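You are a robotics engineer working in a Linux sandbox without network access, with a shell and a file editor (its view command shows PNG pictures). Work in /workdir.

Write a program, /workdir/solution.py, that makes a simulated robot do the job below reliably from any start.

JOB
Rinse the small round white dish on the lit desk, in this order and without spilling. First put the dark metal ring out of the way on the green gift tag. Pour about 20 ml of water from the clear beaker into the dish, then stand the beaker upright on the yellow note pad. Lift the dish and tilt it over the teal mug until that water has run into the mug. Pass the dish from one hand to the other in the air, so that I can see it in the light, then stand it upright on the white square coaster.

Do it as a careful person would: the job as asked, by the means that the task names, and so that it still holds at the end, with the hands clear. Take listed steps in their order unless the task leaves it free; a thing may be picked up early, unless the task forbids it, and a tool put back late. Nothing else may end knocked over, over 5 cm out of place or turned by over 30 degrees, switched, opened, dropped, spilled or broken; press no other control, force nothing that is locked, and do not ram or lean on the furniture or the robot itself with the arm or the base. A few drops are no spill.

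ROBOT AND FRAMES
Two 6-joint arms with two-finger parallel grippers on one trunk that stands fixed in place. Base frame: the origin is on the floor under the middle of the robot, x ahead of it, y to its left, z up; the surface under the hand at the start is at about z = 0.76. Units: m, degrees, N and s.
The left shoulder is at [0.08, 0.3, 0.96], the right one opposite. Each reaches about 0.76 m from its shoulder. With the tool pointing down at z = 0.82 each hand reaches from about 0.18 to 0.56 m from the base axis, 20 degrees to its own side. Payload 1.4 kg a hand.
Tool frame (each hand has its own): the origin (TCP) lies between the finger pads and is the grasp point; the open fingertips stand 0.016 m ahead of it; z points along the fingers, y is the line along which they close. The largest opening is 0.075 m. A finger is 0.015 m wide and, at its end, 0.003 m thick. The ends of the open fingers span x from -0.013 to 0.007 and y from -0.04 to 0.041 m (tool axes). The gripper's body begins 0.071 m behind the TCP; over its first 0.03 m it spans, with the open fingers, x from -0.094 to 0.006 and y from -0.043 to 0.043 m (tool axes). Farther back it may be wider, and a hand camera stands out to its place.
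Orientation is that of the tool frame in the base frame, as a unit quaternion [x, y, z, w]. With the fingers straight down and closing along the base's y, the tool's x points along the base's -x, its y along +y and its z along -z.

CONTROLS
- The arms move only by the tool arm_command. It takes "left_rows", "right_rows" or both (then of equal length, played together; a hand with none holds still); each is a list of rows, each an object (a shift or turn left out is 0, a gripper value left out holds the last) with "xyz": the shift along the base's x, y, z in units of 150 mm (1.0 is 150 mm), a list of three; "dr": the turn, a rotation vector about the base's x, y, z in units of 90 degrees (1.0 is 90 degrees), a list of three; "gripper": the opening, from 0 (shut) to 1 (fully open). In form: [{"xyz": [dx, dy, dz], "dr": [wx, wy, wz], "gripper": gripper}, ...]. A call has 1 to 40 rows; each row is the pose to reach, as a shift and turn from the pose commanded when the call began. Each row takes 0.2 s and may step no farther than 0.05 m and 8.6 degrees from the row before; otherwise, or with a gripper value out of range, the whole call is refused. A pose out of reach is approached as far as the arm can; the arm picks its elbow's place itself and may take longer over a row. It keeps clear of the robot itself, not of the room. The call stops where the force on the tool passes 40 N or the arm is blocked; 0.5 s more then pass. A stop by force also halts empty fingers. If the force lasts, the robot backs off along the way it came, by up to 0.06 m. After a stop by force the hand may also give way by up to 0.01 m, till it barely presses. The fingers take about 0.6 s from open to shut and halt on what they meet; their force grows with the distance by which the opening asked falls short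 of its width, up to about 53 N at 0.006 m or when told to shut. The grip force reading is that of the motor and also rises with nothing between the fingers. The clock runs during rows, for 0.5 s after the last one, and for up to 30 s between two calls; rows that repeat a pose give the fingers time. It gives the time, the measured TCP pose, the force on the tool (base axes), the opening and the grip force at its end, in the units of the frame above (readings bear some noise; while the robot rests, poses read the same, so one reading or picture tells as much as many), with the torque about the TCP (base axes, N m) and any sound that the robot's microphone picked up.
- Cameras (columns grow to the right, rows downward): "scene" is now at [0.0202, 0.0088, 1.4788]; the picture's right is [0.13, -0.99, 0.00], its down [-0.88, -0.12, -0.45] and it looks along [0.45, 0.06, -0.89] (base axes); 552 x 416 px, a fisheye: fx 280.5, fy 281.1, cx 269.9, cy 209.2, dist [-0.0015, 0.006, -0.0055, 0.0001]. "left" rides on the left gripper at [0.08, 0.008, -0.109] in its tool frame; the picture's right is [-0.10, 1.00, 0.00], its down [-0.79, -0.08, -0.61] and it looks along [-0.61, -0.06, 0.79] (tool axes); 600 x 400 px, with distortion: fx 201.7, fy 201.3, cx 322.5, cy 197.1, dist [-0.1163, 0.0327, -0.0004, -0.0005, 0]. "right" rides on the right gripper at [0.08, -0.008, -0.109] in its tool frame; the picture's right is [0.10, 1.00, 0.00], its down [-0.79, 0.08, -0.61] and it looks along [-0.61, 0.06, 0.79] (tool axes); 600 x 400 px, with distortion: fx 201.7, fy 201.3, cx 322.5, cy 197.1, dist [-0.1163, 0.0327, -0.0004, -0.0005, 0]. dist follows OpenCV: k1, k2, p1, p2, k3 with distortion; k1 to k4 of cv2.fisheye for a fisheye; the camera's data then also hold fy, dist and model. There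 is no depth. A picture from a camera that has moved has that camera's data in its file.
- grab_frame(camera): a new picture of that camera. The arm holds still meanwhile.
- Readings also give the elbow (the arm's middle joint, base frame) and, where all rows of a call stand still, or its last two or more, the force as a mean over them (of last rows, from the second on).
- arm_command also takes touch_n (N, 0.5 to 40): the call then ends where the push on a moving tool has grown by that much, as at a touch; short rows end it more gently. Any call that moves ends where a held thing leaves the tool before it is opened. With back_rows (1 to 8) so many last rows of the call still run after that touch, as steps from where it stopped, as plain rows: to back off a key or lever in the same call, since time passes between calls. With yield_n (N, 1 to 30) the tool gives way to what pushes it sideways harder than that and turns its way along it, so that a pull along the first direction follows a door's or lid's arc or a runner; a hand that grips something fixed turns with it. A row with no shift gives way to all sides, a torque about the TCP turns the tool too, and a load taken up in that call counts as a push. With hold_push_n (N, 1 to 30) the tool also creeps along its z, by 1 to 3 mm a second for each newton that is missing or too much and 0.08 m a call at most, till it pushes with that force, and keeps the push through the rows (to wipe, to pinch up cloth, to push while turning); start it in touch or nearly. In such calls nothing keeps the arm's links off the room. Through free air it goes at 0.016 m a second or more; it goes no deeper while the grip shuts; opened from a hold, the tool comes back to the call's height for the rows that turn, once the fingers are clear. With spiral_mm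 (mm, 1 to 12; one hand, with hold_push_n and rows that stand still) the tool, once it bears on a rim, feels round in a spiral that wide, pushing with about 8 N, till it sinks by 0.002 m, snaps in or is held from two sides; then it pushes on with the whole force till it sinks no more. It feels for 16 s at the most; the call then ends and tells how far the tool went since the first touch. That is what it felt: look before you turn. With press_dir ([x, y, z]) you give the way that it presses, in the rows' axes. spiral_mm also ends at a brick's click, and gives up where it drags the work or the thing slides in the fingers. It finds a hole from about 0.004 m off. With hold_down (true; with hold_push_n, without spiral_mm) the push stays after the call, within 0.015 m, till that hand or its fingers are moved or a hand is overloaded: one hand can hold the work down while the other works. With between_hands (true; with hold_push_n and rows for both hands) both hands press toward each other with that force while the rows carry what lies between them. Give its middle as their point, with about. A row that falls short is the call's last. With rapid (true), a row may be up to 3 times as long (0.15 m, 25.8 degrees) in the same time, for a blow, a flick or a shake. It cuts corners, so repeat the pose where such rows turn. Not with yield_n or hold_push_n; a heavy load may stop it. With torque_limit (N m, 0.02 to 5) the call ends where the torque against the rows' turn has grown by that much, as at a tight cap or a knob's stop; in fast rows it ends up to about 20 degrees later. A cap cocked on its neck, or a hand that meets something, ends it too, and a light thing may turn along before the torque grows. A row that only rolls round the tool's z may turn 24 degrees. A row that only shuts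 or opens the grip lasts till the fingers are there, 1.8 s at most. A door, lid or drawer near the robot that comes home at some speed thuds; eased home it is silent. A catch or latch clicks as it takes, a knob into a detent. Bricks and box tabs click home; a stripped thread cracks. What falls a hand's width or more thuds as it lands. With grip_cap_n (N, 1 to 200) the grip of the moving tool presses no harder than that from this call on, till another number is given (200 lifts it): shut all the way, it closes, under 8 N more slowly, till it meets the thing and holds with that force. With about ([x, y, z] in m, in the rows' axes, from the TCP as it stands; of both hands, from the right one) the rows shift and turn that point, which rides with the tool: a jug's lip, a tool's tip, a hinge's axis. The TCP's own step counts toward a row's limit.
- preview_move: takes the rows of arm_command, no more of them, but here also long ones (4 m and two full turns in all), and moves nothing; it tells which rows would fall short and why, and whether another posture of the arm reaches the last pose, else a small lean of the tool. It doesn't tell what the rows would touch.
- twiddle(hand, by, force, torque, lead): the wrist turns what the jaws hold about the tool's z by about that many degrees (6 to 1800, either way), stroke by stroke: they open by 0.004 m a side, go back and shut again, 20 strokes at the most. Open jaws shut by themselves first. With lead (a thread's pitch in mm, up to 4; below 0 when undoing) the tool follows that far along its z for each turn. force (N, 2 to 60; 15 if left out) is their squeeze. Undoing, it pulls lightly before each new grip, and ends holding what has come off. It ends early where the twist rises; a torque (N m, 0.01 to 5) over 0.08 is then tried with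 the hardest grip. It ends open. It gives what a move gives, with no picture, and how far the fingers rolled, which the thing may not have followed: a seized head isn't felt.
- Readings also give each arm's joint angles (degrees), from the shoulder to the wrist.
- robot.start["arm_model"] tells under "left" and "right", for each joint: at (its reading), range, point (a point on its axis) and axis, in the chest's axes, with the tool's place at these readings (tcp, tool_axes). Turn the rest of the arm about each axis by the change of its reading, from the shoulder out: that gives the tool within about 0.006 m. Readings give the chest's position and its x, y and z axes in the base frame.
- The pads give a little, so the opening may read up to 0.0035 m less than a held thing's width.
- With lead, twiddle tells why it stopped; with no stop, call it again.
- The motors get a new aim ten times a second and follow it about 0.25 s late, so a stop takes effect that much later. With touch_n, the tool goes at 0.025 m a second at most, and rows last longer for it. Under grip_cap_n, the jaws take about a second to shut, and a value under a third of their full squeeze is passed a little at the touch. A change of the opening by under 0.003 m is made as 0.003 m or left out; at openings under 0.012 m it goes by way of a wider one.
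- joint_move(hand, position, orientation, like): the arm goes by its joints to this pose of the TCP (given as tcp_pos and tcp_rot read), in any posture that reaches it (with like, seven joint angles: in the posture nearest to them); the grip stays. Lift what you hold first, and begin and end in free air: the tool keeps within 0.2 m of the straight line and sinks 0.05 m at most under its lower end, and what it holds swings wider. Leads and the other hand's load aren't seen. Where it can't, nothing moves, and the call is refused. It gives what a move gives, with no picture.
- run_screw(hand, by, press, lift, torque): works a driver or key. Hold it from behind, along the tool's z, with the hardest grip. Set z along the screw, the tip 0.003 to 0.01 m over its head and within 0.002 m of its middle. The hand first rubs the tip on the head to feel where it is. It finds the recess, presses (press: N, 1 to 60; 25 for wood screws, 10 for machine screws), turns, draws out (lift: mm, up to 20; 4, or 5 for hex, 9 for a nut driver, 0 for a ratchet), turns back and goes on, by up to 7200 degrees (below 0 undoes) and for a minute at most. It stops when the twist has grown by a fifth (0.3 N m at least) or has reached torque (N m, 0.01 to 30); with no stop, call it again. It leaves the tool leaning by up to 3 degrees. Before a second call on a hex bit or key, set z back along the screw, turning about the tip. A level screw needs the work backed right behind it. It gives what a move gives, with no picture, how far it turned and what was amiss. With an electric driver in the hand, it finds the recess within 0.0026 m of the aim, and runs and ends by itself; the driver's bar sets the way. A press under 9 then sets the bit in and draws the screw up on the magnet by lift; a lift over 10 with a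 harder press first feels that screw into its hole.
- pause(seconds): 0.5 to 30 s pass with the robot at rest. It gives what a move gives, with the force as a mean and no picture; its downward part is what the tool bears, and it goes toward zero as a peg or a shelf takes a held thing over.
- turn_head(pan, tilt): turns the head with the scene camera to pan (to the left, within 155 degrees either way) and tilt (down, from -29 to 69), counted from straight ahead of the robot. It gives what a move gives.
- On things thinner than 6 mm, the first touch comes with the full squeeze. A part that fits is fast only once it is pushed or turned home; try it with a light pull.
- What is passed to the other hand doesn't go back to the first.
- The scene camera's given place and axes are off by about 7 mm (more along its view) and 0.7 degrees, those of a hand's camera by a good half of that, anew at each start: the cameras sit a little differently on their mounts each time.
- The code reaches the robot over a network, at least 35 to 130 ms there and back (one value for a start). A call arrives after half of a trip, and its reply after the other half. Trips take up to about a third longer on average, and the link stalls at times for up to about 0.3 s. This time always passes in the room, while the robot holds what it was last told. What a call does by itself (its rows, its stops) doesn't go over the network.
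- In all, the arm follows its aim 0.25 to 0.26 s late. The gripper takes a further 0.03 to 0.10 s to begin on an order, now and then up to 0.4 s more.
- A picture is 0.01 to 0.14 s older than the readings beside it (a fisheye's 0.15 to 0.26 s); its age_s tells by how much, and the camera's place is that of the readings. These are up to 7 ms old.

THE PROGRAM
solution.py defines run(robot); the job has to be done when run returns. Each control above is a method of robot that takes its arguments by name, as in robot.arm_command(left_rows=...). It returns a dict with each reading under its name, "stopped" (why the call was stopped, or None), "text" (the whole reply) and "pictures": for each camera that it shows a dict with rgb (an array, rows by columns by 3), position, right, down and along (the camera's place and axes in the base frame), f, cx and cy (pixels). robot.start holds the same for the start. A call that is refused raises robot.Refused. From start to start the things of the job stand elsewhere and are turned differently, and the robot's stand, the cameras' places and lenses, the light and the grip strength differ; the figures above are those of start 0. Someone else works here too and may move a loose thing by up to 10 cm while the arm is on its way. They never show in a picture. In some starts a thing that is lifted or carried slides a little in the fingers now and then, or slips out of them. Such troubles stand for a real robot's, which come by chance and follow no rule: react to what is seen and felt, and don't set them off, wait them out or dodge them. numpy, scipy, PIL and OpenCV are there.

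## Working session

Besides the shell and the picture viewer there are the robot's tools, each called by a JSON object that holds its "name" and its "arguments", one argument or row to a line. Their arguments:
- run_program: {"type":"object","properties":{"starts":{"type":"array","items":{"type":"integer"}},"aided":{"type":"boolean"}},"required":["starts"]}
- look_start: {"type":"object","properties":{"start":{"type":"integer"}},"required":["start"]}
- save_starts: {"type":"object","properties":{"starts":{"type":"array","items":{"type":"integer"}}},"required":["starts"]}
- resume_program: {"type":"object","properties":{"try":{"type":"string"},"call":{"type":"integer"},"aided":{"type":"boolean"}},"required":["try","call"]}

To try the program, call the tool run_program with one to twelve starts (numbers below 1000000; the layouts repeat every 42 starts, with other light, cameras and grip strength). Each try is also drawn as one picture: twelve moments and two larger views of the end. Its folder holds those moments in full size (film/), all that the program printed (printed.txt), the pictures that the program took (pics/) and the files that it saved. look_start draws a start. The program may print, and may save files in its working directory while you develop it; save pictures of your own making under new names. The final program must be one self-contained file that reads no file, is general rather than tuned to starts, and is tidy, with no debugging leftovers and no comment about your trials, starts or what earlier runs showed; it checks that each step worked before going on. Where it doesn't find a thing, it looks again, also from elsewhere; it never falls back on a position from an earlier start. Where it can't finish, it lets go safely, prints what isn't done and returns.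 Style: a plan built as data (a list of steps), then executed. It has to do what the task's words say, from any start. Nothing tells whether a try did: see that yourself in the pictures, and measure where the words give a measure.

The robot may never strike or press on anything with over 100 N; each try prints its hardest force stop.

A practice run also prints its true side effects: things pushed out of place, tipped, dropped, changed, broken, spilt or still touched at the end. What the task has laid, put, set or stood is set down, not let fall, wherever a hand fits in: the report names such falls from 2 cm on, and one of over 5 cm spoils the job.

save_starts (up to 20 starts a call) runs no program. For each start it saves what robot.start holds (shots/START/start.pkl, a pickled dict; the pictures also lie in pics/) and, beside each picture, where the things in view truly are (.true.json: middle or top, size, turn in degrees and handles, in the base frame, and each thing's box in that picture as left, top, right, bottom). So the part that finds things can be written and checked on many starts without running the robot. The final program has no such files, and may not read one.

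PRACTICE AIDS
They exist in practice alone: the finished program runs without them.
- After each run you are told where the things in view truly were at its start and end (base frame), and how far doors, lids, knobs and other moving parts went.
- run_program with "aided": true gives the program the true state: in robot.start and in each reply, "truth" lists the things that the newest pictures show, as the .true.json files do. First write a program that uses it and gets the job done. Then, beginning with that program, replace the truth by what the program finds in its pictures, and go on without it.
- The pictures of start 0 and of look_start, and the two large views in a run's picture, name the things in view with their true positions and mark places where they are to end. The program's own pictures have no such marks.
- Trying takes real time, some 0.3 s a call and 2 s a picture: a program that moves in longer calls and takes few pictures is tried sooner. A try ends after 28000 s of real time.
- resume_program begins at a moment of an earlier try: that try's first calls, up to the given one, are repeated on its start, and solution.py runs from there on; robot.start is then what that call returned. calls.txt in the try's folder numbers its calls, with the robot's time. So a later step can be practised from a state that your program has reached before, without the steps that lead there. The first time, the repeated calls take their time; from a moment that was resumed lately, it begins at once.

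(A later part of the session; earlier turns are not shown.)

```bash
cd /workdir && cat src/p7*.py src/p8*.py
```

```text
# ----------------------------------------------------------------------------
# The robot and what it knows of the desk
# ----------------------------------------------------------------------------

HEAD_AIMS = ((0, 55), (12, 50), (-12, 60))


def parked(name):
    return pose(vec(0.29, 0.37 * MIRROR[name], 0.97), tool_axes(0, 55))


class Job:
    def __init__(self, robot):
        self.robot, self.readings = robot, robot.start
        self.belief, self.room = Belief(), Room()
        self.left, self.right = self.hands = [Hand(self, name) for name in HANDS]
        self.head = None
        self.attempt = 0
        self.beaker_fill, self.emptied, self.passed_to = None, False, None

    def call(self, control, **arguments):
        self.readings = getattr(self.robot, control)(**arguments)
        return self.readings

    def dump(self, tag):  # DEV
        __import__("devrun").dump(self, tag)  # DEV

    def picture(self, camera):
        return View(self.robot.grab_frame(camera=camera)["pictures"][camera])

    def other(self, hand):
        return self.right if hand is self.left else self.left

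    def holder(self, name):
        return next((hand for hand in self.hands if hand.load and hand.load[0] == name), None)

    def room_now(self):
        for name, T in self.room.things.items():
            T[:2, 3] = self.belief.mean[self.belief.part[name]]
        self.room.arms = {hand.name: hand.balls() for hand in self.hands}
        return self.room

    def place(self, name):
        return self.room_now().place(name)

    def put(self, name, T, spread):
        self.room.things[name] = T.copy()
        self.belief.put(name, T[:3, 3], spread)

    def aim_head(self, aim):
        """Turns the head, and sets its camera right by the furniture."""
        self.call("turn_head", pan=aim[0], tilt=aim[1])
        self.call("pause", seconds=0.5)
        self.head = pose(), np.zeros(3)
        view = self.overview()
        R, _ = view.room_turn(1.0)
        view.pose[:3, :3] = R @ view.pose[:3, :3]
        corner, fit = find_desk(view)
        note("desk", corner, "fit %.2f" % fit, rotvec_of(R))  # DEV
        if fit < 0.4:
            return None
        if self.room.corner is None:
            self.room.corner = corner * vec(1, 1, 0)
        self.head = pose(R=R), self.room.corner - corner
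        view.pose[:3, 3] += self.head[1]
        return view

    def overview(self):
        view = self.picture("scene")
        view.pose = pose(view.eye + self.head[1], self.head[0][:3, :3] @ view.pose[:3, :3])
        for hand in self.hands:
            view.hide_balls(*hand.balls(loaded=False))
            if hand.load:
                view.hide(carry(hand.held, solid_points(hand.load[0])))
        return view

    def survey(self, view=None):
        """Checks all loose things, from the head unless a view is given. Gives the names of those that moved."""
        view, room, moved = view or self.overview(), self.room_now(), []
        for name in THINGS:
            if self.holder(name):
                continue
            known = room.things.get(name)
            found, score, hidden = known, 0.0, False
            if known is not None:
                part = unhidden(view, room, name, known[:3, 3])
                found, score, _ = find_thing(part, name, known, grid(span(0.012, 0.002), span(0.012, 0.002), [0]))
                hidden = share_in_sight(part, name, known) < 0.6
            if score < SEEN_WELL:
                found, score = self.search(view, name)
                if hidden and (score < 0.9 - 0.1 * self.attempt or share_in_sight(view, name, found) < 0.95):
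                    continue
            note("survey", name, "score %.2f" % score, "hidden" * int(hidden), found[:3, 3], "" if known is None else ((found - known)[:2, 3] * 1000).round())  # DEV
            if score >= SEEN_WELL and (known is None or np.linalg.norm((found - known)[:2, 3]) > (0.02 if hidden else 0.01)):
                self.put(name, found, 0.0025)
                moved.append(name)
                note("MOVED" * (known is not None), name)  # DEV
                if name == "mug":
                    room.handle = find_handle(view, found)
        keep("scene", view, list(room.things.items()))  # DEV
        return moved

    def shows(self, name):
        """Whether the head sees a thing upright at its known place."""
        known = self.room_now().things[name]
        view = unhidden(self.overview(), self.room, name, known[:3, 3])
        return find_thing(view, name, known, grid(span(0.008, 0.002), span(0.008, 0.002), [0]))[1] >= SEEN_WELL

    def search(self, view, name):
        """Looks for a thing anywhere: in the dish, on the desk or on a flat thing."""
        room, nearby = self.room, grid(span(0.012, 0.002), span(0.012, 0.002), [0])
        if name == "ring" and "dish" in room.things:
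            found, score, _ = find_thing(view, name, pose(room.place("dish") + RING_SEAT * UP), nearby)
            if score > SEEN_WELL:
                return found, score
        view = unhidden(view, room, name)
        found, score, _ = find_on_desk(view, name, room.corner)
        for support in FLAT.keys() & room.things.keys() if name in ROUND else ():
            if np.linalg.norm((found - room.things[support])[:2, 3]) < FLAT[support][0] / 2:
                return find_thing(view, name, shifted(found, FLAT[support][2] * UP), nearby)[:2]
        return found, score


# ----------------------------------------------------------------------------
# Choosing grips. A grip is the tool's pose in the frame of the thing, for a hand heading along x.
# ----------------------------------------------------------------------------

OPENING = {"ring": 0.045, "beaker": WIDEST, "dish": 0.02}
OPENING_ON_WAY = 0.036
LEANS = {  # by how much and toward which side (0: toward the hand) a thing may lean as it is set down
    "ring": [(0, 0), (7, 180), *itertools.product((7, 14, 21), (-50, 0, 50))],
    "beaker": [(0, 0)],
    "dish": [(0, 0), (8, 0), (16, 0)],
}
FINGERTIP = vec(0.006, 0, 0.016)
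DISH_SLOPE = 48.4
EMPTYING_TILT = 88


def strain(hand, room, poses, gap, load=None, **near):
    """How tight each row of poses is for the arm's reach and for the room round it (inf: it won't do)."""
    poses = np.reshape(poses, (len(poses), -1, 4, 4))
    cost = np.full(len(poses), np.inf)
    rough = np.flatnonzero(joints_for(hand.name, poses)[1].reshape(len(poses), -1).min(1) > -10)
    for rows in np.array_split(rough, len(rough) * poses.shape[1] // 1500 + 1):
        if len(rows):
            slack = hand.joints(poses[rows])[1].reshape(len(rows), -1).min(1)
            free = room.clearance(hand.name, joints_for(hand.name, poses[rows])[0], gap, load, **near).reshape(len(rows), -1).min(1)
            cost[rows] = np.where((slack > 0.5) & (free > 0.001), 6 * np.exp(-np.abs(slack) / 4) + 10 * np.exp(-np.abs(free) / 0.007), np.inf)
    return cost + 1.5 * np.sin(poses[:, -1, :3].reshape(len(poses), -1) @ room.whim) ** 2


def least(costs, what):
    if not np.isfinite(costs).any():
        raise Setback(f"there is no room to {what}")
    return int(np.argmin(costs))


def facing(hand, place):
    return heading_of(place - shoulder(hand.name))


def ring_grip(pitch):
    R = tool_axes(0, pitch)
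    return pose(vec(-0.002, 0, 0.008) - R @ FINGERTIP, R)


def beaker_grip(pitch, height):
    return pose(vec(0.002, 0, height), tool_axes(0, pitch))


def dish_grip(slant, flip):
    """A pinch on the wall. `flip` is the side of the camera, and `slant` lowers the hand toward that side."""
    _, top, height = ROUND["dish"]
    R = tool_axes(0, DISH_SLOPE, 90 * flip) @ about(EY, -slant)
    on_wall = vec(0.0012 - top, 0, height) + 0.007 * tool_axes(0, DISH_SLOPE)[:, 2]
    return pose(on_wall - R @ vec(0.00014 * slant - 0.008, 0, 0.006), R)


def viewpoint(hand, room, target, swing, pitch, roll):
    """A free pose from which the hand's camera has the target in sight."""
    tries = grid(swing + span(20, 10), pitch + span(10, 10), (0.05, 0.09, 0.13), (0.11, 0.14, 0.17, 0.2))
    headings = facing(hand, target) + tries[:, 0]
    poses = pose(target - tries[:, 2:3] * heading_vec(headings) + tries[:, 3:] * UP, tool_axes(headings, tries[:, 1], roll))
    costs = 3 * strain(hand, room, poses, WIDEST) + np.abs(tries - (swing, pitch, 0.05, 0.11)) @ (0.02, 0.02, 4, 6)
    return poses[least(costs, "look")]


def approach_of(name, grasp):
    """The poses on the way in: where the first and the last look are taken, and the grasp."""
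    if name == "ring":
        backs = (0.075 * UP - 0.02 * grasp[..., :3, 2], 0.025 * UP)
    elif name == "beaker":
        level = unit(grasp[..., :3, 2] * vec(1, 1, 0))
        backs = (0.02 * UP - 0.085 * level, 0.005 * UP - 0.055 * level)
    else:
        backs = (0.05 * UP - 0.04 * grasp[..., :3, 2], -0.03 * grasp[..., :3, 2])
    return np.stack([shifted(grasp, back) for back in backs] + [grasp], -3)


def astride(way_in):
    """The pose on the way in at which the fingertips have just passed the dish's rim."""
    return between(way_in[1], way_in[2], 0.7)


def best_pick(hand, room, name, grip):
    """The cost and the heading of the best way to take a thing with this grip."""
    place = room.place(name)
    swings = span(75, 5)
    headings = facing(hand, place) + swings - heading_of(grip[:3, 2])
    poses = approach_of(name, pose(place, about(UP, headings)) @ grip)
    costs = strain(hand, room, poses, OPENING[name], target=(name, "dish") if name == "ring" else (name,), low=True) + (swings / 50) ** 2
    return costs.min(), headings[costs.argmin()]


def spots_on(room, support, name):
    """Places on a flat support for the thing, and what each costs. At the outermost it juts out a little."""
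    spare = np.maximum(spare_room(name, support) - 0.003, 0.001)
    offsets = grid(*[np.r_[np.linspace(-s, s, 9 if s > 0.02 else 3), -s - 0.006, s + 0.006] for s in spare], [0])
    costs = (np.linalg.norm(offsets, axis=1) / 0.016) ** 2 + 4 * (np.abs(offsets[:, :2]) > spare + 0.001).sum(1)
    return carry(room.things[support], offsets + FLAT[support][2] * UP), costs


def best_set_down(hand, room, name, in_tool, support):
    """The cost and the thing's pose (from the support's middle) of the best way to stand it there.

    Where the reach is short, the thing may come down on the edge of its foot.
    """
    places, off_middle = spots_on(room, support, name)
    grip, leans = inverse(in_tool), np.array(LEANS[name], float)
    spots, swings, ways = grid(np.arange(len(places)), span(48, 6), np.arange(len(leans))).T
    edges = -ROUND[name][0] * heading_vec(leans[:, 1])
    leaning = pose(edges, turn(leans[:, :1] * heading_vec(leans[:, 1] - 90))) @ pose(-edges) @ pose(R=about(UP, -heading_of(grip[:3, 2])))
    things = pose(places[spots], about(UP, facing(hand, places.mean(0)) + swings)) @ leaning[ways]
    costs, best = off_middle[spots] + (swings / 50) ** 2 + (leans[ways, 0] / 7) ** 2, (np.inf, 0)
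    for rows in np.array_split(np.argsort(costs), len(costs) // 200 + 1):
        if costs[rows[0]] < best[0]:
            poses = np.stack([shifted(things[rows] @ grip, rise * UP) for rise in (0, 0.035)], 1)
            totals = costs[rows] + strain(hand, room, poses, OPENING[name], (name, in_tool), target=(support,), low=True)
            best = min(best, (totals.min(), rows[totals.argmin()]))
    return best[0], shifted(things[best[1]], -room.place(support))


def best_free_place(hand, room):
    """The tool's pose for standing the hand's load on the bare desk, near where it is now."""
    name, in_tool = hand.load
    grip = inverse(in_tool)
    tries = grid(np.arange(0.05, 0.2, 0.03), np.arange(0.05, 0.42, 0.03), span(40, 20))
    places = room.corner + np.c_[tries[:, :2], np.full(len(tries), DESK_Z)]
    poses = pose(places, about(UP, facing(hand, hand.pose[:3, 3]) + tries[:, 2] - heading_of(grip[:3, 2]))) @ grip
    costs = strain(hand, room, poses, OPENING[name], hand.load, low=True) + 5 * np.linalg.norm(places - hand.held[:3, 3], axis=1)
    for flat in FLAT.keys() & room.things.keys():
        costs += 5 * (np.linalg.norm(places - room.place(flat), axis=1) < 0.09)
    return poses[least(costs, f"put the {name} down")]


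def first(option):
    return option[0]


def best_of(options, what):
    """Of rows that begin with a cost, the rest of the cheapest."""
    return options[least([first(option) for option in options], what)][1:]


def plan_ring(job):
    room, options = job.room_now().supposing(), []
    for hand, pitch in itertools.product(job.hands, (39, 42, 46, 52)):
        grip = ring_grip(pitch)
        pick, heading = best_pick(hand, room, "ring", grip)
        put, _ = best_set_down(hand, room.supposing(ring=None), "ring", inverse(grip), "tag")
        options.append((pick + 1.5 * put + ((pitch - 48) / 12) ** 2, hand, pose(R=about(UP, heading)) @ grip))
        note("plan ring", hand.name, pitch, "%.2f %.2f" % (pick, put), heading)  # DEV
    return best_of(options, "take the ring to the tag")


def plan_beaker(job):
    """The left hand is liked better, as it doesn't see the glass against the white printer."""
    room, options = job.room_now().supposing(), []
    lifted = room.supposing(beaker=None)
    for hand, pitch, height in itertools.product(job.hands, (28, 33, 38), (0.055, 0.065)):
        grip = beaker_grip(pitch, height)
        pick, heading = best_pick(hand, room, "beaker", grip)
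        if np.isfinite(pick):
            put, _ = best_set_down(hand, lifted, "beaker", inverse(grip), "pad")
            pour = best_pour(hand, lifted, grip)[0]
            cost = pick + put + pour + ((pitch - 28) / 12) ** 2 + 30 * (height - 0.055) + 0.5 * (hand is job.right)
            options.append((cost, hand, pose(R=about(UP, heading)) @ grip))
            note("plan beaker", hand.name, pitch, height, "%.2f %.2f %.2f" % (pick, put, pour), heading)  # DEV
    return best_of(options, "take the beaker to the dish and the pad")


def plan_dish(job):
    """The hand that lifts the dish has to reach the mug, and the other one the coaster."""
    room, options = job.room_now().supposing(), []
    lifted = room.supposing(dish=None)
    for hand, slant, flip in itertools.product(job.hands, (0, 20, 40), (1, -1)):
        cost, heading = best_pick(hand, room, "dish", dish_grip(slant, flip))
        grip = pose(R=about(UP, heading)) @ dish_grip(slant, flip)
        if job.passed_to:
            cost += best_set_down(hand, lifted, "dish", inverse(grip), "coaster")[0] if job.passed_to is hand else np.inf
        elif not job.emptied:
            cost += best_emptying(hand, lifted, grip, heading_of(grip[:3, 2]))[0]
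        options.append((cost + (slant / 30) ** 2, hand, grip))
        note("plan dish", hand.name, slant, flip, "%.2f" % options[-1][0], heading)  # DEV
    if not job.passed_to:
        grips = {hand: last_grips(job.other(hand), lifted) for hand in job.hands}
        best = (np.inf,)
        for cost, hand, grip in sorted(options, key=first):
            if cost + grips[hand][0][0] < best[0]:
                best = min(best, (cost + best_passing(hand, lifted, grip, grips[hand])[0], hand, grip), key=first)
        options = [best]
    note("plan dish total %.2f" % min(o[0] for o in options))  # DEV
    return best_of(options, "take the dish")


def last_grips(hand, room):
    """The best grips with which a hand may take the dish over, each with the cost of reaching the coaster."""
    options = [(best_set_down(hand, room, "dish", inverse(dish_grip(slant, flip)), "coaster")[0] + (slant / 35) ** 2, dish_grip(slant, flip))
               for slant in (-10, 0, 15, 30, 45) for flip in (1, -1)]
    return sorted(options, key=first)[:4]


def tipped(name, lips, headings, tilts, sides):
    """Poses of a vessel that is tilted toward `headings`, with the rim's point at angle `sides` placed at `lips`."""
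    _, top, height = ROUND[name]
    return pose(lips, about(UP, headings) @ about(EY, tilts)) @ pose(-vec(top, 0, height), about(UP, -sides))


def over_dish(dish, heading, side, tilts):
    """Poses of the beaker with its lip over the dish, as low as its wall and its foot allow."""
    height = ROUND["beaker"][2]
    _, dish_top, dish_height = ROUND["dish"]
    slope = np.radians(np.clip(tilts, 1, 89))
    over_rim = dish_height + 0.011 + np.minimum(dish_top / np.tan(slope), height * np.cos(slope))
    over_desk = 0.013 + height * np.cos(slope)
    lips = dish + np.multiply.outer(np.maximum(over_rim, over_desk), UP)
    return tipped("beaker", lips, heading, tilts, side)


def over_mug(mug, heading, side, tilts):
    """Poses of the dish with its lip over the mug, as low as its wall allows."""
    wall = ROUND["dish"][2] / np.sin(np.radians(DISH_SLOPE))
    rise = ROUND["mug"][2] + 0.012 + wall * np.sin(np.radians(np.maximum(DISH_SLOPE - np.asarray(tilts), 0)))
    return tipped("dish", mug + np.multiply.outer(rise, UP) + 0.008 * heading_vec(heading), heading, tilts, side)


def best_pour(hand, room, grip):
    """The cost, heading and side of the best way to pour from the beaker. No finger lies under the lip."""
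    dish, hand_sign = room.place("dish"), MIRROR[hand.name]
    tries = grid(span(60, 10), (20, 35, 50, 60))
    headings = facing(hand, dish) + hand_sign * (tries[:, 0] - 30 - tries[:, 1])
    sides = heading_of(grip[:3, 2]) - hand_sign * tries[:, 1]
    poses = np.array([over_dish(dish, h, s, vec(0, 30, 50, 65, 80)) for h, s in zip(headings, sides)]) @ grip
    costs = strain(hand, room, poses, 0.07, ("beaker", inverse(grip)), target=("dish",), low=True)
    costs += (tries[:, 0] / 40) ** 2 + ((tries[:, 1] - 50) / 20) ** 2
    return costs.min(), headings[costs.argmin()], sides[costs.argmin()]


def best_emptying(hand, room, grip, tool_heading):
    """The cost, heading and side of the best way to tip the dish over the mug, away from the fingers."""
    tries = grid(span(90, 15), span(80, 20))
    sides = heading_of(-grip[:3, 3]) + tries[:, 1]
    headings = tool_heading + tries[:, 0] + sides - heading_of(grip[:3, 2])
    poses = np.array([over_mug(room.place("mug"), h, s, vec(0, 30, 55, 75, EMPTYING_TILT)) for h, s in zip(headings, sides)]) @ grip
    costs = strain(hand, room, poses, 0.004, ("dish", inverse(grip)), target=("mug",))
    costs += (tries[:, 0] / 90) ** 2 + (tries[:, 1] / 120) ** 2
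    return costs.min(), headings[costs.argmin()], sides[costs.argmin()]


def best_passing(giver, room, held, grips):
    """The cost, the giver's pose and the taker's grip of the best way to pass the dish."""
    taker, room, swings, options = giver.job.other(giver), room.supposing(), span(70, 10), []

    def from_own_side(hand, grip):
        return pose(R=about(UP, swings - 90 * MIRROR[hand.name] - heading_of(-grip[:3, 3]))) @ grip

    gives = from_own_side(giver, held)
    for depth, rise, tilt in grid((0.07,), (0.11, 0.15), span(20, 20)):
        dish = pose(vec(room.corner[0] + depth, 0, DESK_Z + rise), about(EY, tilt))
        give = strain(giver, room, dish @ gives, 0.004, ("dish", inverse(held))) + (swings / 90) ** 2 + (tilt / 20) ** 2
        for later, grip in grips:
            takes = from_own_side(taker, grip)
            take = strain(taker, room, dish @ approach_of("dish", takes), OPENING_ON_WAY) + later
            costs = give[:, None] + take + ((swings[:, None] - swings) / 35) ** 2
            options += [(costs[i, k], dish @ gives[i], held @ inverse(gives[i]) @ takes[k]) for i, k in np.argwhere(np.isfinite(costs))]
    best = (np.inf, None, None)
    for cost, held_out, grip in sorted(options, key=first)[:150]:
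        if cost < best[0]:
            middles, radii = arm_balls(giver.name, joints_for(giver.name, held_out)[0], hand_balls(giver.name, OPENING["dish"]))
            room.arms = {giver.name: (middles[0], radii)}
            way = held_out @ inverse(held) @ approach_of("dish", grip)
            best = min(best, (cost + strain(taker, room, way[None], OPENING_ON_WAY)[0], held_out, grip), key=first)
    note("plan passing", giver.name, "%.2f" % best[0])  # DEV
    return best
```

```bash
cd /workdir && cat src/p9*.py src/pa*.py; cat stub.py; cat devrun.py; cat ed.py; cat final.sh
```

```text
# ----------------------------------------------------------------------------
# The steps
# ----------------------------------------------------------------------------

PLANNERS = {"ring": plan_ring, "beaker": plan_beaker, "dish": plan_dish}
SUPPORTS = {"ring": "tag", "beaker": "pad", "dish": "coaster"}
FIRST_LOOKS = ((0, 72, 0), (20, 50, 55), (-15, 60, -55))  # swing, pitch and roll of the hand
GAUGE_LOOKS = ((0, 0.04, 0.05), (10, 0.02, 0.02), (0, 0.02, 0.075), (-8, 0.03, 0.06))  # tilt, set-back and rise of the beaker
WAITING_PLACES = {"left": vec(0.06, 0.5, 0.85), "right": vec(0.06, 0.02, 0.88)}  # for a load, from the desk's corner


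def park(hand):
    if np.linalg.norm(difference(hand.pose, parked(hand.name))[0]) > 0.03:
        hand.go(parked(hand.name))


def let_go(hand):
    """Opens the fingers and draws them back the way they came in."""
    name, hand.load, hand.near = hand.near, None, None
    hand.grip(max(OPENING[name], hand.gap))
    if name == "dish" and not hand.job.holder(name):
        hand.settle(shifted(hand.pose, 0.005 * UP), 0.002)
    hand.follow(approach_of(name, hand.pose)[1::-1], CAREFUL, gap=max(OPENING_ON_WAY, hand.gap))


def lower(hand, goal):
    """Stands the load down and lets the arm relax, so that it doesn't jump as the fingers open."""
    hand.line(shifted(goal, -0.002 * UP), SLOW, learn=0)
    hand.line(shifted(goal, -0.002 * UP), SLOW, learn=0, bearing=False)


def stand_back(hand):
    """Takes a hand out of the head's view of the desk, with what it holds upright."""
    if hand.load and not hand.grips(hand.load[0]):
        hand.load = None
    if not hand.load:
        if hand.near:
            let_go(hand)
        return park(hand)
    grip = inverse(hand.load[1])

    def upright(place, heading):
        return pose(place, about(UP, heading - heading_of(grip[:3, 2]))) @ grip

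    place = hand.held[:3, 3]
    hand.line(upright(place + max(DESK_Z + 0.05 - place[2], 0.01) * UP, heading_of(hand.pose[:3, 2])))
    room = hand.job.room_now()
    place = room.corner + WAITING_PLACES[hand.name]
    poses = np.array([upright(place, facing(hand, place) + swing) for swing in span(45, 15)])
    costs = strain(hand, room, poses, hand.gap, hand.load) + np.abs(span(45, 15)) / 45
    if np.isfinite(costs).any():
        hand.go(poses[costs.argmin()], CAREFUL, level=True)


def find_everything(job):
    """Looks from the head, turning it where need be, and then from the free hands."""
    def missing():
        return [name for name in THINGS if name not in job.room.things and not job.holder(name)]

    if job.room.corner is None:
        for hand in job.hands:
            hand.follow(leg_poses(hand.name, hand.pose, parked(hand.name), False), BRISK)
    for aim in np.roll(HEAD_AIMS, -(job.attempt // 2), axis=0).tolist():
        view = job.aim_head(aim)
        if view is not None:
            job.survey(view)
            if not missing():
                return
    for hand in job.hands if job.room.corner is not None else ():
        if missing() and not hand.load:
            hand.go(viewpoint(hand, job.room_now(), job.room.corner + vec(0.12, 0.22, DESK_Z + 0.1), 0, 72, 0), gap=WIDEST)
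            hand.look()
            job.survey(hand.view)
            park(hand)
    if missing():
        raise Setback("not found: " + ", ".join(missing()))


def calibrate(job, name):
    hand = job.hands[HANDS.index(name)]
    snapshots = []
    for swing, pitch, roll in FIRST_LOOKS:
        hand.go(viewpoint(hand, job.room_now(), job.place("dish"), swing * MIRROR[name], pitch, roll), gap=WIDEST)
        snapshots.append(hand.snapshot())
    park(hand)
    if "dish" in job.survey():
        raise Setback("the dish has been moved")
    if hand.calibrate([view for view, _ in snapshots]) < SEEN_WELL:
        raise Setback(f"the {name} camera doesn't show the fingers")
    for snapshot in snapshots:
        hand.look(snapshot)
        hand.spot("dish", 0.036)


def sight(hand, name, may_hide=False):
    """Looks for a thing with a hand, and makes sure that it is still about where the plan has it.

    Where the load may hide it, it is enough that the head doesn't see it elsewhere.
    """
    job = hand.job
    before = job.place(name)
    hand.look()
    if may_hide and job.attempt > 2:
        return
    if name == "ring" and np.linalg.norm((job.place("dish") - before)[:2]) < 0.02:
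        hand.spot("dish")
    there = hand.spot(name) or (may_hide and name not in job.survey())
    if not there or np.linalg.norm(job.place(name) - before) > 0.015:
        raise Setback(f"the {name} is not where it was")


def holding(job, name):
    """The hand that holds the thing, after picking it up if need be."""
    if job.holder(name):
        return job.holder(name)
    job.survey()
    hand, grip = PLANNERS[name](job)
    park(job.other(hand))

    def way_in():
        return approach_of(name, pose(job.place(name)) @ grip)

    hand.go(way_in()[0], gap=max(OPENING[name], OPENING_ON_WAY))
    sight(hand, name)
    hand.near = name
    hand.line(way_in()[1])
    sight(hand, name)
    hand.settle(way_in()[1], 0.002, 1)
    if name == "dish":
        hand.line(astride(way_in()), SLOW, learn=0)
        sight(hand, name, may_hide=True)
        hand.settle(astride(way_in()), 0.0025, learn=0.3)
    hand.line(way_in()[2], SLOW, learn=0, gap=OPENING[name])
    hand.settle(way_in()[2], 0.0035, 1, learn=0)
    hand.close_on(name, pose(job.place(name)), grip)
    del job.room.things[name]
    hand.line(shifted(hand.pose, 0.04 * UP), SLOW)
    hand.look()
    return hand


def set_down(job, name):
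    support = SUPPORTS[name]
    if job.room_now().stands_on(name, support):
        return
    hand = holding(job, name)
    job.survey()
    thing, = best_of([best_set_down(hand, job.room_now(), name, hand.load[1], support)], f"stand the {name} on the {support}")
    note("set down", name, thing[:3, 3], angle_between(thing[:3, 2], UP))  # DEV

    def above(rise):
        return shifted(thing, job.place(support) + rise * UP) @ inverse(hand.load[1])

    hand.go(above(0.04), CAREFUL, level=True)
    sight(hand, support)
    hand.line(above(0.008), SLOW)
    sight(hand, support, may_hide=True)
    hand.settle(above(0.008))
    lower(hand, above(0))
    job.put(name, pose(hand.held[:3, 3] * vec(1, 1, 0) + (job.place(support)[2] + FLAT[support][2]) * UP), 0.003)
    let_go(hand)
    hand.look()
    seen = hand.spot(name)
    park(hand)
    job.survey()
    if not job.room_now().stands_on(name, support) or not (seen or job.shows(name)):
        raise Setback(f"the {name} doesn't stand on the {support}")


def pour(job, wanted):
    """Pours in short dips, and measures after each what is in the dish."""
    hand = holding(job, "beaker")
    hand.look()
    waterlines = [waterline(hand.view, hand.held)]
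    job.survey()
    heading, side = best_of([best_pour(hand, job.room_now(), inverse(hand.load[1]))], "pour")
    note("pour plan", hand.name, heading - facing(hand, job.place("dish")), heading_of(inverse(hand.load[1])[:3, 2]) - side)  # DEV

    def tilted(tilts):
        return over_dish(job.place("dish"), heading, side, np.asarray(tilts, float)) @ inverse(hand.load[1])

    def measure():
        """The ml poured so far, by the pool in the dish and by the level in the beaker."""
        for tilt, back, rise in GAUGE_LOOKS:
            hand.go(shifted(tilted(tilt), rise * UP - back * heading_vec(heading)), CAREFUL, level=True)
            sight(hand, "dish", may_hide=True)
            keep("gauge", hand.view, [], hand)  # DEV
            dish, score, _ = hand.find("dish", job.room.things["dish"], 0.003)
            in_dish = pool(hand.view, dish) if score >= SEEN_WELL else 0.0
            waterlines.append(waterline(hand.view, hand.held))
            level, margin = level_of(waterlines)
            note("LEVEL %.1f margin %.2f ml %.1f pool %.1f" % (level * 1000, margin, millilitres(level), in_dish))  # DEV
            if in_dish and job.beaker_fill:
                from_beaker = job.beaker_fill - millilitres(level)
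                return (in_dish + from_beaker) / 2 if abs(in_dish - from_beaker) < 6 else in_dish
            if len(waterlines) > 2 and margin > 0.25 - 0.04 * job.attempt:
                job.beaker_fill = job.beaker_fill or millilitres(level)
                return job.beaker_fill - millilitres(level)
        raise Setback("the water's level doesn't show")

    poured, trim = measure(), 0.0
    for _ in range(5):
        missing = wanted - poured
        if missing < 0.15 * wanted:
            return
        portion = missing if missing < 0.7 * wanted else 0.55 * wanted
        brim = brim_tilt(job.beaker_fill - poured)
        hand.follow(tilted(np.linspace(0, brim - 6, 10)), CAREFUL)
        sight(hand, "dish", may_hide=True)
        hand.settle(tilted(brim - 6), 0.002)
        dip = dip_tilts(job.beaker_fill - poured, portion) + trim
        note("PULSE brim %.1f tilt now %.1f" % (brim, angle_between(hand.held[:3, 2], UP)), (dip - brim).round(1))  # DEV
        hand.drive(tilted([brim, *dip, dip[-1] - 8, brim - 9, brim - 13]), learn=0)
        hand.follow(tilted(np.linspace(brim - 13, 10, 8)), CAREFUL)
        waterlines.clear()
        before, poured = poured, measure()
        trim += np.clip(2 * (1 - (poured - before) / portion), -1.2, 1.2)
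        note("POURED %.1f trim %.1f" % (poured, trim))  # DEV
    raise Setback("too little water came out")


def empty_dish(job):
    hand = holding(job, "dish")
    job.survey()
    heading, side = best_of([best_emptying(hand, job.room_now(), inverse(hand.load[1]), heading_of(hand.pose[:3, 2]))],
                            "tilt the dish over the mug")

    def tilted(tilts):
        return over_mug(job.place("mug"), heading, side, np.asarray(tilts, float)) @ inverse(hand.load[1])

    hand.go(shifted(tilted(0), 0.02 * UP), CAREFUL, level=True)
    sight(hand, "mug")
    hand.line(tilted(0), SLOW)
    sight(hand, "mug", may_hide=True)
    hand.settle(tilted(0), 0.003)
    hand.follow(tilted(np.linspace(0, EMPTYING_TILT, 19)), CAREFUL)
    job.call("pause", seconds=2.5)
    hand.follow(tilted(np.linspace(EMPTYING_TILT, 0, 15)), BRISK)
    hand.look()
    if pool(hand.view, hand.held) > 5 and not job.attempt:
        raise Setback("there is still water in the dish")
    job.emptied = True


def pass_dish(job):
    if job.passed_to:
        return
    giver = holding(job, "dish")
    taker = job.other(giver)
    job.survey()
    room = job.room_now().supposing()
    held_out, grip = best_of([best_passing(giver, room, inverse(giver.load[1]), last_grips(taker, room))], "pass the dish")
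    way = held_out @ giver.load[1]
    giver.go(held_out, CAREFUL, level=True)
    giver.look()
    giver.settle(way @ inverse(giver.load[1]), 0.003)
    dish, sightings = giver.held, 0

    def way_in():
        return dish @ approach_of("dish", grip)

    taker.go(way_in()[0], gap=OPENING_ON_WAY)
    taker.near = "dish"
    for stop in (0, 1):
        taker.settle(way_in()[stop], 0.004, 1)
        taker.look()
        found, score, _ = taker.find("dish", dish, 0.018, 0.012)
        if score >= SEEN_WELL:
            dish, sightings = found, sightings + 1
    if not giver.grips("dish"):
        raise Setback(f"the dish has left the {giver.name} hand")
    if not sightings and job.attempt < 3:
        raise Setback(f"the {taker.name} camera doesn't show the dish")
    taker.settle(way_in()[1], 0.002, 1)
    taker.line(way_in()[2], SLOW, learn=0)
    taker.settle(way_in()[2], 0.003, 1, learn=0)
    taker.close_on("dish", dish, grip)
    giver.load, job.passed_to = None, taker
    let_go(giver)
    taker.look()
    park(giver)


def check_places(job):
    """Takes a last look with the hands clear, and puts right what doesn't stand where it should."""
    for hand in job.hands:
        stand_back(hand)
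    job.survey()
    for name in SUPPORTS:
        set_down(job, name)


def give_up(job):
    """Stands whatever is held on a free place of the desk, and takes the hands away."""
    for hand in sorted(job.hands, key=lambda hand: bool(hand.load)):
        stand_back(hand)
        if hand.load:
            goal = best_free_place(hand, job.room_now())
            hand.go(shifted(goal, 0.03 * UP), CAREFUL, level=True)
            hand.look()
            lower(hand, goal)
            job.put(hand.load[0], pose(hand.held[:3, 3]), 0.003)
            let_go(hand)
            park(hand)


# ----------------------------------------------------------------------------
# The plan
# ----------------------------------------------------------------------------

PLAN = [
    ("find the things on the desk", find_everything, ()),
    ("set the left hand right by its camera", calibrate, ("left",)),
    ("set the right hand right by its camera", calibrate, ("right",)),
    ("put the ring on the gift tag", set_down, ("ring",)),
    ("pour 20 ml into the dish", pour, (20,)),
    ("stand the beaker on the note pad", set_down, ("beaker",)),
    ("empty the dish into the mug", empty_dish, ()),
    ("pass the dish to the other hand", pass_dish, ()),
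    ("stand the dish on the coaster", set_down, ("dish",)),
    ("check that everything stands in its place", check_places, ()),
]
ATTEMPTS = 6


def carry_out(job, what, action, arguments):
    """Does a step. After a setback it draws the hands back, looks afresh and tries again."""
    for job.attempt in range(ATTEMPTS):
        job.room.whim = (job.attempt > 1) * np.random.default_rng(job.attempt).normal(0, np.tile((1.5, 1.5, 1.5, 15), 3))
        try:
            if job.attempt and action is not give_up:
                for hand in sorted(job.hands, key=lambda hand: bool(hand.load)):
                    stand_back(hand)
                find_everything(job)
            action(job, *arguments)
            return True
        except (Setback, job.robot.Refused) as setback:
            print(f"Setback in '{what}': {setback}.")
            note("SETBACK", what, setback)  # DEV
    return False


def run(robot):
    job = Job(robot)
    for index, step in enumerate(PLAN):
        if not carry_out(job, *step):
            if job.room.corner is not None:
                carry_out(job, "let go safely", give_up, ())
            print("Not done: " + "; ".join(what for what, _, _ in PLAN[index:]) + ".")
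            return
    print("The job is done.")
import sys; sys.path.insert(0,'/workdir')
from devrun import *
def run(robot): play(robot)
import pickle, traceback, time, numpy as np
import core, devlog
from devlog import note
class Proxy:
    def __init__(s,r,calls=0): s._r=r; s.start=r.start; s.Refused=r.Refused; s.calls=calls
    def __getattr__(s,n):
        f=getattr(s._r,n)
        def g(**k):
            s.calls+=1; r=f(**k)
            if r.get('stopped') or r.get('sound') or 'out of reach' in r.get('text',''): note('!!','call',s.calls,n,r.get('stopped'),r.get('sound'),r.get('text','')[:1200].replace('\n',' / '))
            return r
        return g
def dump(job,tag):
    r=job.robot; job.robot=None; rd=job.readings; job.readings={k:v for k,v in rd.items() if k!='pictures'}
    vs=[getattr(h,'view',None) for h in job.hands]
    for h in job.hands: h.view=None
    job.calls=r.calls; pickle.dump(job,open('state_%s.pkl'%tag,'wb')); job.robot=r
    for h,v in zip(job.hands,vs): h.view=v
    note('== state',tag,'after call',r.calls,'real %.0fs'%(time.time()-devlog.D.t0))
def play(robot,state=None,first=0,last=99):
    if state is None: job=core.Job(Proxy(robot))
    else: job=pickle.load(open(state,'rb')); job.robot=Proxy(robot,job.calls)
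    for i,st in list(enumerate(core.PLAN))[first:last+1]:
        note('=====',i,st[0])
        try: ok=core.carry_out(job,*st)
        except Exception: note(traceback.format_exc()); print('crash in',st[0]); return
        if not ok: print('gave up',st[0]); return
        dump(job,str(i))
def sub(f,a,b,n=1):
    f='/workdir/src/'+[x for x in __import__('os').listdir('/workdir/src') if x.startswith(f)][0]
    s=open(f).read(); assert s.count(a)==n,(f,a,s.count(a)); open(f,'w').write(s.replace(a,b))
def cut(f,a,b,new):
    f='/workdir/src/'+[x for x in __import__('os').listdir('/workdir/src') if x.startswith(f)][0]
    s=open(f).read(); assert s.count(a)==1,(f,a,s.count(a)); i=s.index(a); j=len(s) if b is None else s.index(b,i+1); open(f,'w').write(s[:i]+new+s[j:])
#!/bin/bash
cd /workdir; ./build.sh; grep -v '# DEV$' core.py | cat -s > v/final_raw.py
python - <<'P'
import re
s=open('/workdir/core.py').read()
s=''.join(l for l in s.splitlines(True) if not l.rstrip().endswith('# DEV'))
s=re.sub(r'\n\n\n+(    def )',r'\n\n\1',s); s=re.sub(r'\n{4,}','\n\n\n',s)
open('/workdir/final.py','w').write(s)
P
python -c "import final" && wc -l final.py
```

```bash
cd /workdir && ls runs | tail -20; cat t23.py; python t23.py 22:1 22:4 22:6 22:7 22:9 22:13 22:14 25:10 25:11
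```

```text
017_start2
017_start22
017_start5
017_start6
018_start1
019_start1
020_start1
021_start0
022_start1
022_start10
022_start13
022_start14
022_start4
022_start6
022_start7
022_start9
023_start10
024_start10
025_start10
025_start11
from dv import *
import sys,re
ims=[];lab=[]
for a in sys.argv[1:]:
    r,st=map(int,a.split(':')); dr='runs/%03d_start%d/'%(r,st); log=open(dr+'log.txt').read()
    n=int(sorted(glob.glob(dr+'k*_gauge.pkl'))[-1].split('/k')[1][:3]); d=kl(r,st,n); v=d['view']; D=d['hand']['things']['dish'][:3,3]
    ims.append(zoom(v,v.pixels(D),170,110,2)); lab.append(a+' '+' '.join(re.findall(r'POURED (\S+)',log))+' of '+re.findall(r' ml (\S+)',log)[1])
    ks=re.findall(r'> k(\d+)_\w+_dish',log[log.find('===== 6'):])
    if ks: v=kl(r,st,int(ks[0]))['view']; ims.append(zoom(v,v.pixels(D),340,220,1))
    else: ims.append(ims[-1]*0)
    n=int(sorted(glob.glob(dr+'k*_scene.pkl'))[-1].split('/k')[1][:3]); v=kl(r,st,n)['view']
    ims.append(cv2.resize(zoom(v,v.pixels(D+[.06,-.03,0]),170,110,2,flip=False),(340,220))); lab+=['','']
save(ims,3 if len(ims)<15 else 6,lab)
```

```bash
cd /workdir && for d in runs/022_start6 runs/022_start7; do echo $d; grep -n -E "=====|SETBACK|MOVED|SHORT|!!|spot" $d/log.txt | cut -c1-170 | tail -42; done
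```

```text
runs/022_start6
105:spot right dish score 0.93 off [-0.2  0.6 -0.3] sd [0.6 0.5 0.3]
107:spot right ring score 1.00 off [-2.9 -1.4  2. ] sd [1.8 1.2 0.7]
127:spot right tag score 1.00 off [6.4 3.7 4.2] sd [0.9 0.5 0.6]
133:spot right tag score 0.39 off [-21.3 -10.   -3.9] sd [5.1 2.7 4.5]
147:spot right ring score 0.57 off [  3.3   0.2 -14.5] sd [1.2 0.9 1.4]
159:===== 4 pour 20 ml into the dish
184:spot left beaker score 0.95 off [-4.9 -4.8 -2.8] sd [0.4 0.3 0.2]
188:spot left beaker score 0.96 off [ 0.6 -1.  -0.1] sd [0.3 0.2 0.1]
211:spot left dish score 1.00 off [ 0.3 -0.   1.4] sd [0.3 0.7 0.5]
214:spot left dish score 1.00 off [-0.2  0.4  0.4] sd [0.3 0.7 0.5]
223:spot left dish score 1.00 off [0.3 1.9 0.5] sd [0.5 1.6 1. ]
226:spot left dish score 1.00 off [-0.3  1.8  0.9] sd [0.5 1.6 1. ]
234:spot left dish score 0.90 off [ 1.1 -0.7 -0.9] sd [1.7 4.  4.2]
246:spot left dish score 0.98 off [1.3 1.7 0.8] sd [0.4 0.7 0.5]
249:spot left dish score 0.98 off [-0.3  0.9  0.6] sd [0.4 0.7 0.5]
258:spot left dish score 0.90 off [ 0.4  0.4 -0.1] sd [1.7 3.7 4.1]
269:spot left dish score 1.00 off [0.9 1.8 0.8] sd [0.4 0.7 0.5]
272:spot left dish score 1.00 off [-0.3  0.9  0.6] sd [0.4 0.7 0.5]
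277:===== 5 stand the beaker on the note pad
291:spot left pad score 0.80 off [-2.4 -0.1 -0.6] sd [1.  0.3 0.5]
297:spot left pad score 1.00 off [0.6 0.2 1. ] sd [0.4 0.1 0.3]
304:spot left beaker score 0.74 off [-3.6  0.8  0.1] sd [0.4 0.2 0.2]
316:===== 6 empty the dish into the mug
348:spot left dish score 1.00 off [-1.8 -1.4  0.3] sd [0.7 0.4 0.6]
352:spot left dish score 1.00 off [-0.  -0.7 -0.7] sd [0.8 0.4 0.4]
356:spot left dish score 0.90 off [ 0.6 -1.  -0.5] sd [0.8 0.4 0.4]
374:spot left mug score 0.77 off [-4.2  3.3  1.5] sd [0.4 0.2 0.4]
380:spot left mug score 0.76 off [-0.9  0.5  2.4] sd [0.3 0.2 0.5]
390:===== 7 pass the dish to the other hand
403:spot right dish score 0.39 off [  0.6   4.6 -10. ] sd [1.  2.1 2.6]
407:spot right dish score 0.18 off [ -3.6 -13.8   2.5] sd [1.1 1.4 1.5]
408:SETBACK pass the dish to the other hand the right camera doesn't show the dish
441:spot right dish score 0.37 off [  2.5   6.2 -10.4] sd [0.9 2.  2.5]
445:spot right dish score 0.16 off [-9.5  9.1 12. ] sd [3.1 5.4 2.4]
446:SETBACK pass the dish to the other hand the right camera doesn't show the dish
479:spot right dish score 0.54 off [ 0.4  2.7 -5.5] sd [0.8 1.1 1.6]
483:spot right dish score 0.39 off [-1.8 -0.2  0.4] sd [1. 1. 1.]
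494:===== 8 stand the dish on the coaster
508:spot right coaster score 1.00 off [ -4.   -4.3 -10.5] sd [0.3 0.3 0.5]
515:spot right coaster score 1.00 off [ 5.4 -6.  -5.8] sd [0.4 0.3 0.5]
525:spot right dish score 0.98 off [-1.8  4.3 -1.5] sd [0.6 0.3 0.7]
537:===== 9 check that everything stands in its place
runs/022_start7
98:spot left dish score 1.00 off [ 1.4 -0.3 -1.1] sd [0.5 0.4 0.4]
100:spot left ring score 0.83 off [-1.2 -0.2  2.7] sd [2.1 1.3 1.5]
104:spot left dish score 0.99 off [ 2.7 -0.7 -2.1] sd [0.5 0.4 0.3]
106:spot left ring score 1.00 off [-1.5  1.2  1.4] sd [1.9 1.2 0.7]
126:spot left tag score 1.00 off [ 2.7 -3.1  1.8] sd [0.4 0.3 0.4]
132:spot left tag score 0.99 off [-0.8 -1.9  0.4] sd [0.6 0.5 0.4]
140:spot left ring score 0.61 off [1.2 2.8 2. ] sd [1.2 0.7 0.9]
152:===== 4 pour 20 ml into the dish
177:spot left beaker score 0.67 off [-0.6 -3.4 -1.1] sd [0.6 0.2 0.2]
181:spot left beaker score 0.68 off [ 1.4  1.2 -0.4] sd [0.5 0.2 0.2]
206:spot left dish score 1.00 off [2.  0.7 0. ] sd [0.3 0.7 0.4]
209:spot left dish score 1.00 off [0.1 0.2 0.1] sd [0.3 0.7 0.4]
218:spot left dish score 1.00 off [-0.7  0.3  0.9] sd [0.3 1.5 0.9]
221:spot left dish score 1.00 off [-0.3  0.9  0.7] sd [0.3 1.5 0.9]
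229:spot left dish score 0.76 off [ 1.4  0.4 -0.7] sd [1.3 4.9 4.7]
240:spot left dish score 1.00 off [1.1 0.2 0.3] sd [0.2 0.7 0.5]
243:spot left dish score 1.00 off [0.1 0.1 0.1] sd [0.2 0.7 0.4]
252:spot left dish score 0.76 off [ 0.9  0.5 -0.1] sd [1.5 4.8 4.8]
263:spot left dish score 1.00 off [ 0.6 -0.   0.1] sd [0.2 0.7 0.5]
266:spot left dish score 1.00 off [ 0.1 -0.  -0. ] sd [0.2 0.7 0.5]
271:===== 5 stand the beaker on the note pad
286:spot left pad score 0.54 off [ 2.9 -3.4 -0.4] sd [0.5 0.3 0.3]
292:spot left pad score 0.78 off [19.2  0.2  0.1] sd [0.9 0.3 0.5]
294:SETBACK stand the beaker on the note pad the pad is not where it was
303:MOVED pad
321:spot left pad score 0.54 off [ 1.3 -2.2 -0.6] sd [0.5 0.3 0.3]
327:spot left pad score 0.94 off [ 1.6 -0.2  0.2] sd [0.5 0.2 0.3]
335:spot left beaker score 0.61 off [ 3.3 -2.6  1.4] sd [0.5 0.3 0.2]
346:===== 6 empty the dish into the mug
379:spot left dish score 1.00 off [-2.  -1.2 -0.1] sd [0.7 0.3 0.6]
383:spot left dish score 0.93 off [ 0.5 -1.  -1. ] sd [0.8 0.3 0.4]
388:spot left dish score 0.88 off [ 1.  -1.  -0.5] sd [0.8 0.3 0.4]
408:spot left mug score 0.78 off [-4.4  0.3  1.6] sd [0.2 0.3 0.4]
414:spot left mug score 0.73 off [-0.4  0.4  1.1] sd [0.2 0.4 0.5]
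422:===== 7 pass the dish to the other hand
440:spot right dish score 0.90 off [-3.6  2.3  1.4] sd [0.3 0.6 0.8]
444:spot right dish score 0.74 off [ 0.5  0.6 -1.9] sd [0.3 0.7 0.8]
456:===== 8 stand the dish on the coaster
470:spot right coaster score 0.64 off [ 3.  -0.9  1.1] sd [0.5 0.3 0.8]
476:spot right coaster score 0.53 off [-4.4 21.3 -0.7] sd [3.9 2.4 6.9]
492:spot right dish score 0.92 off [-4.   2.5  1.7] sd [0.6 0.3 0.8]
503:===== 9 check that everything stands in its place
```

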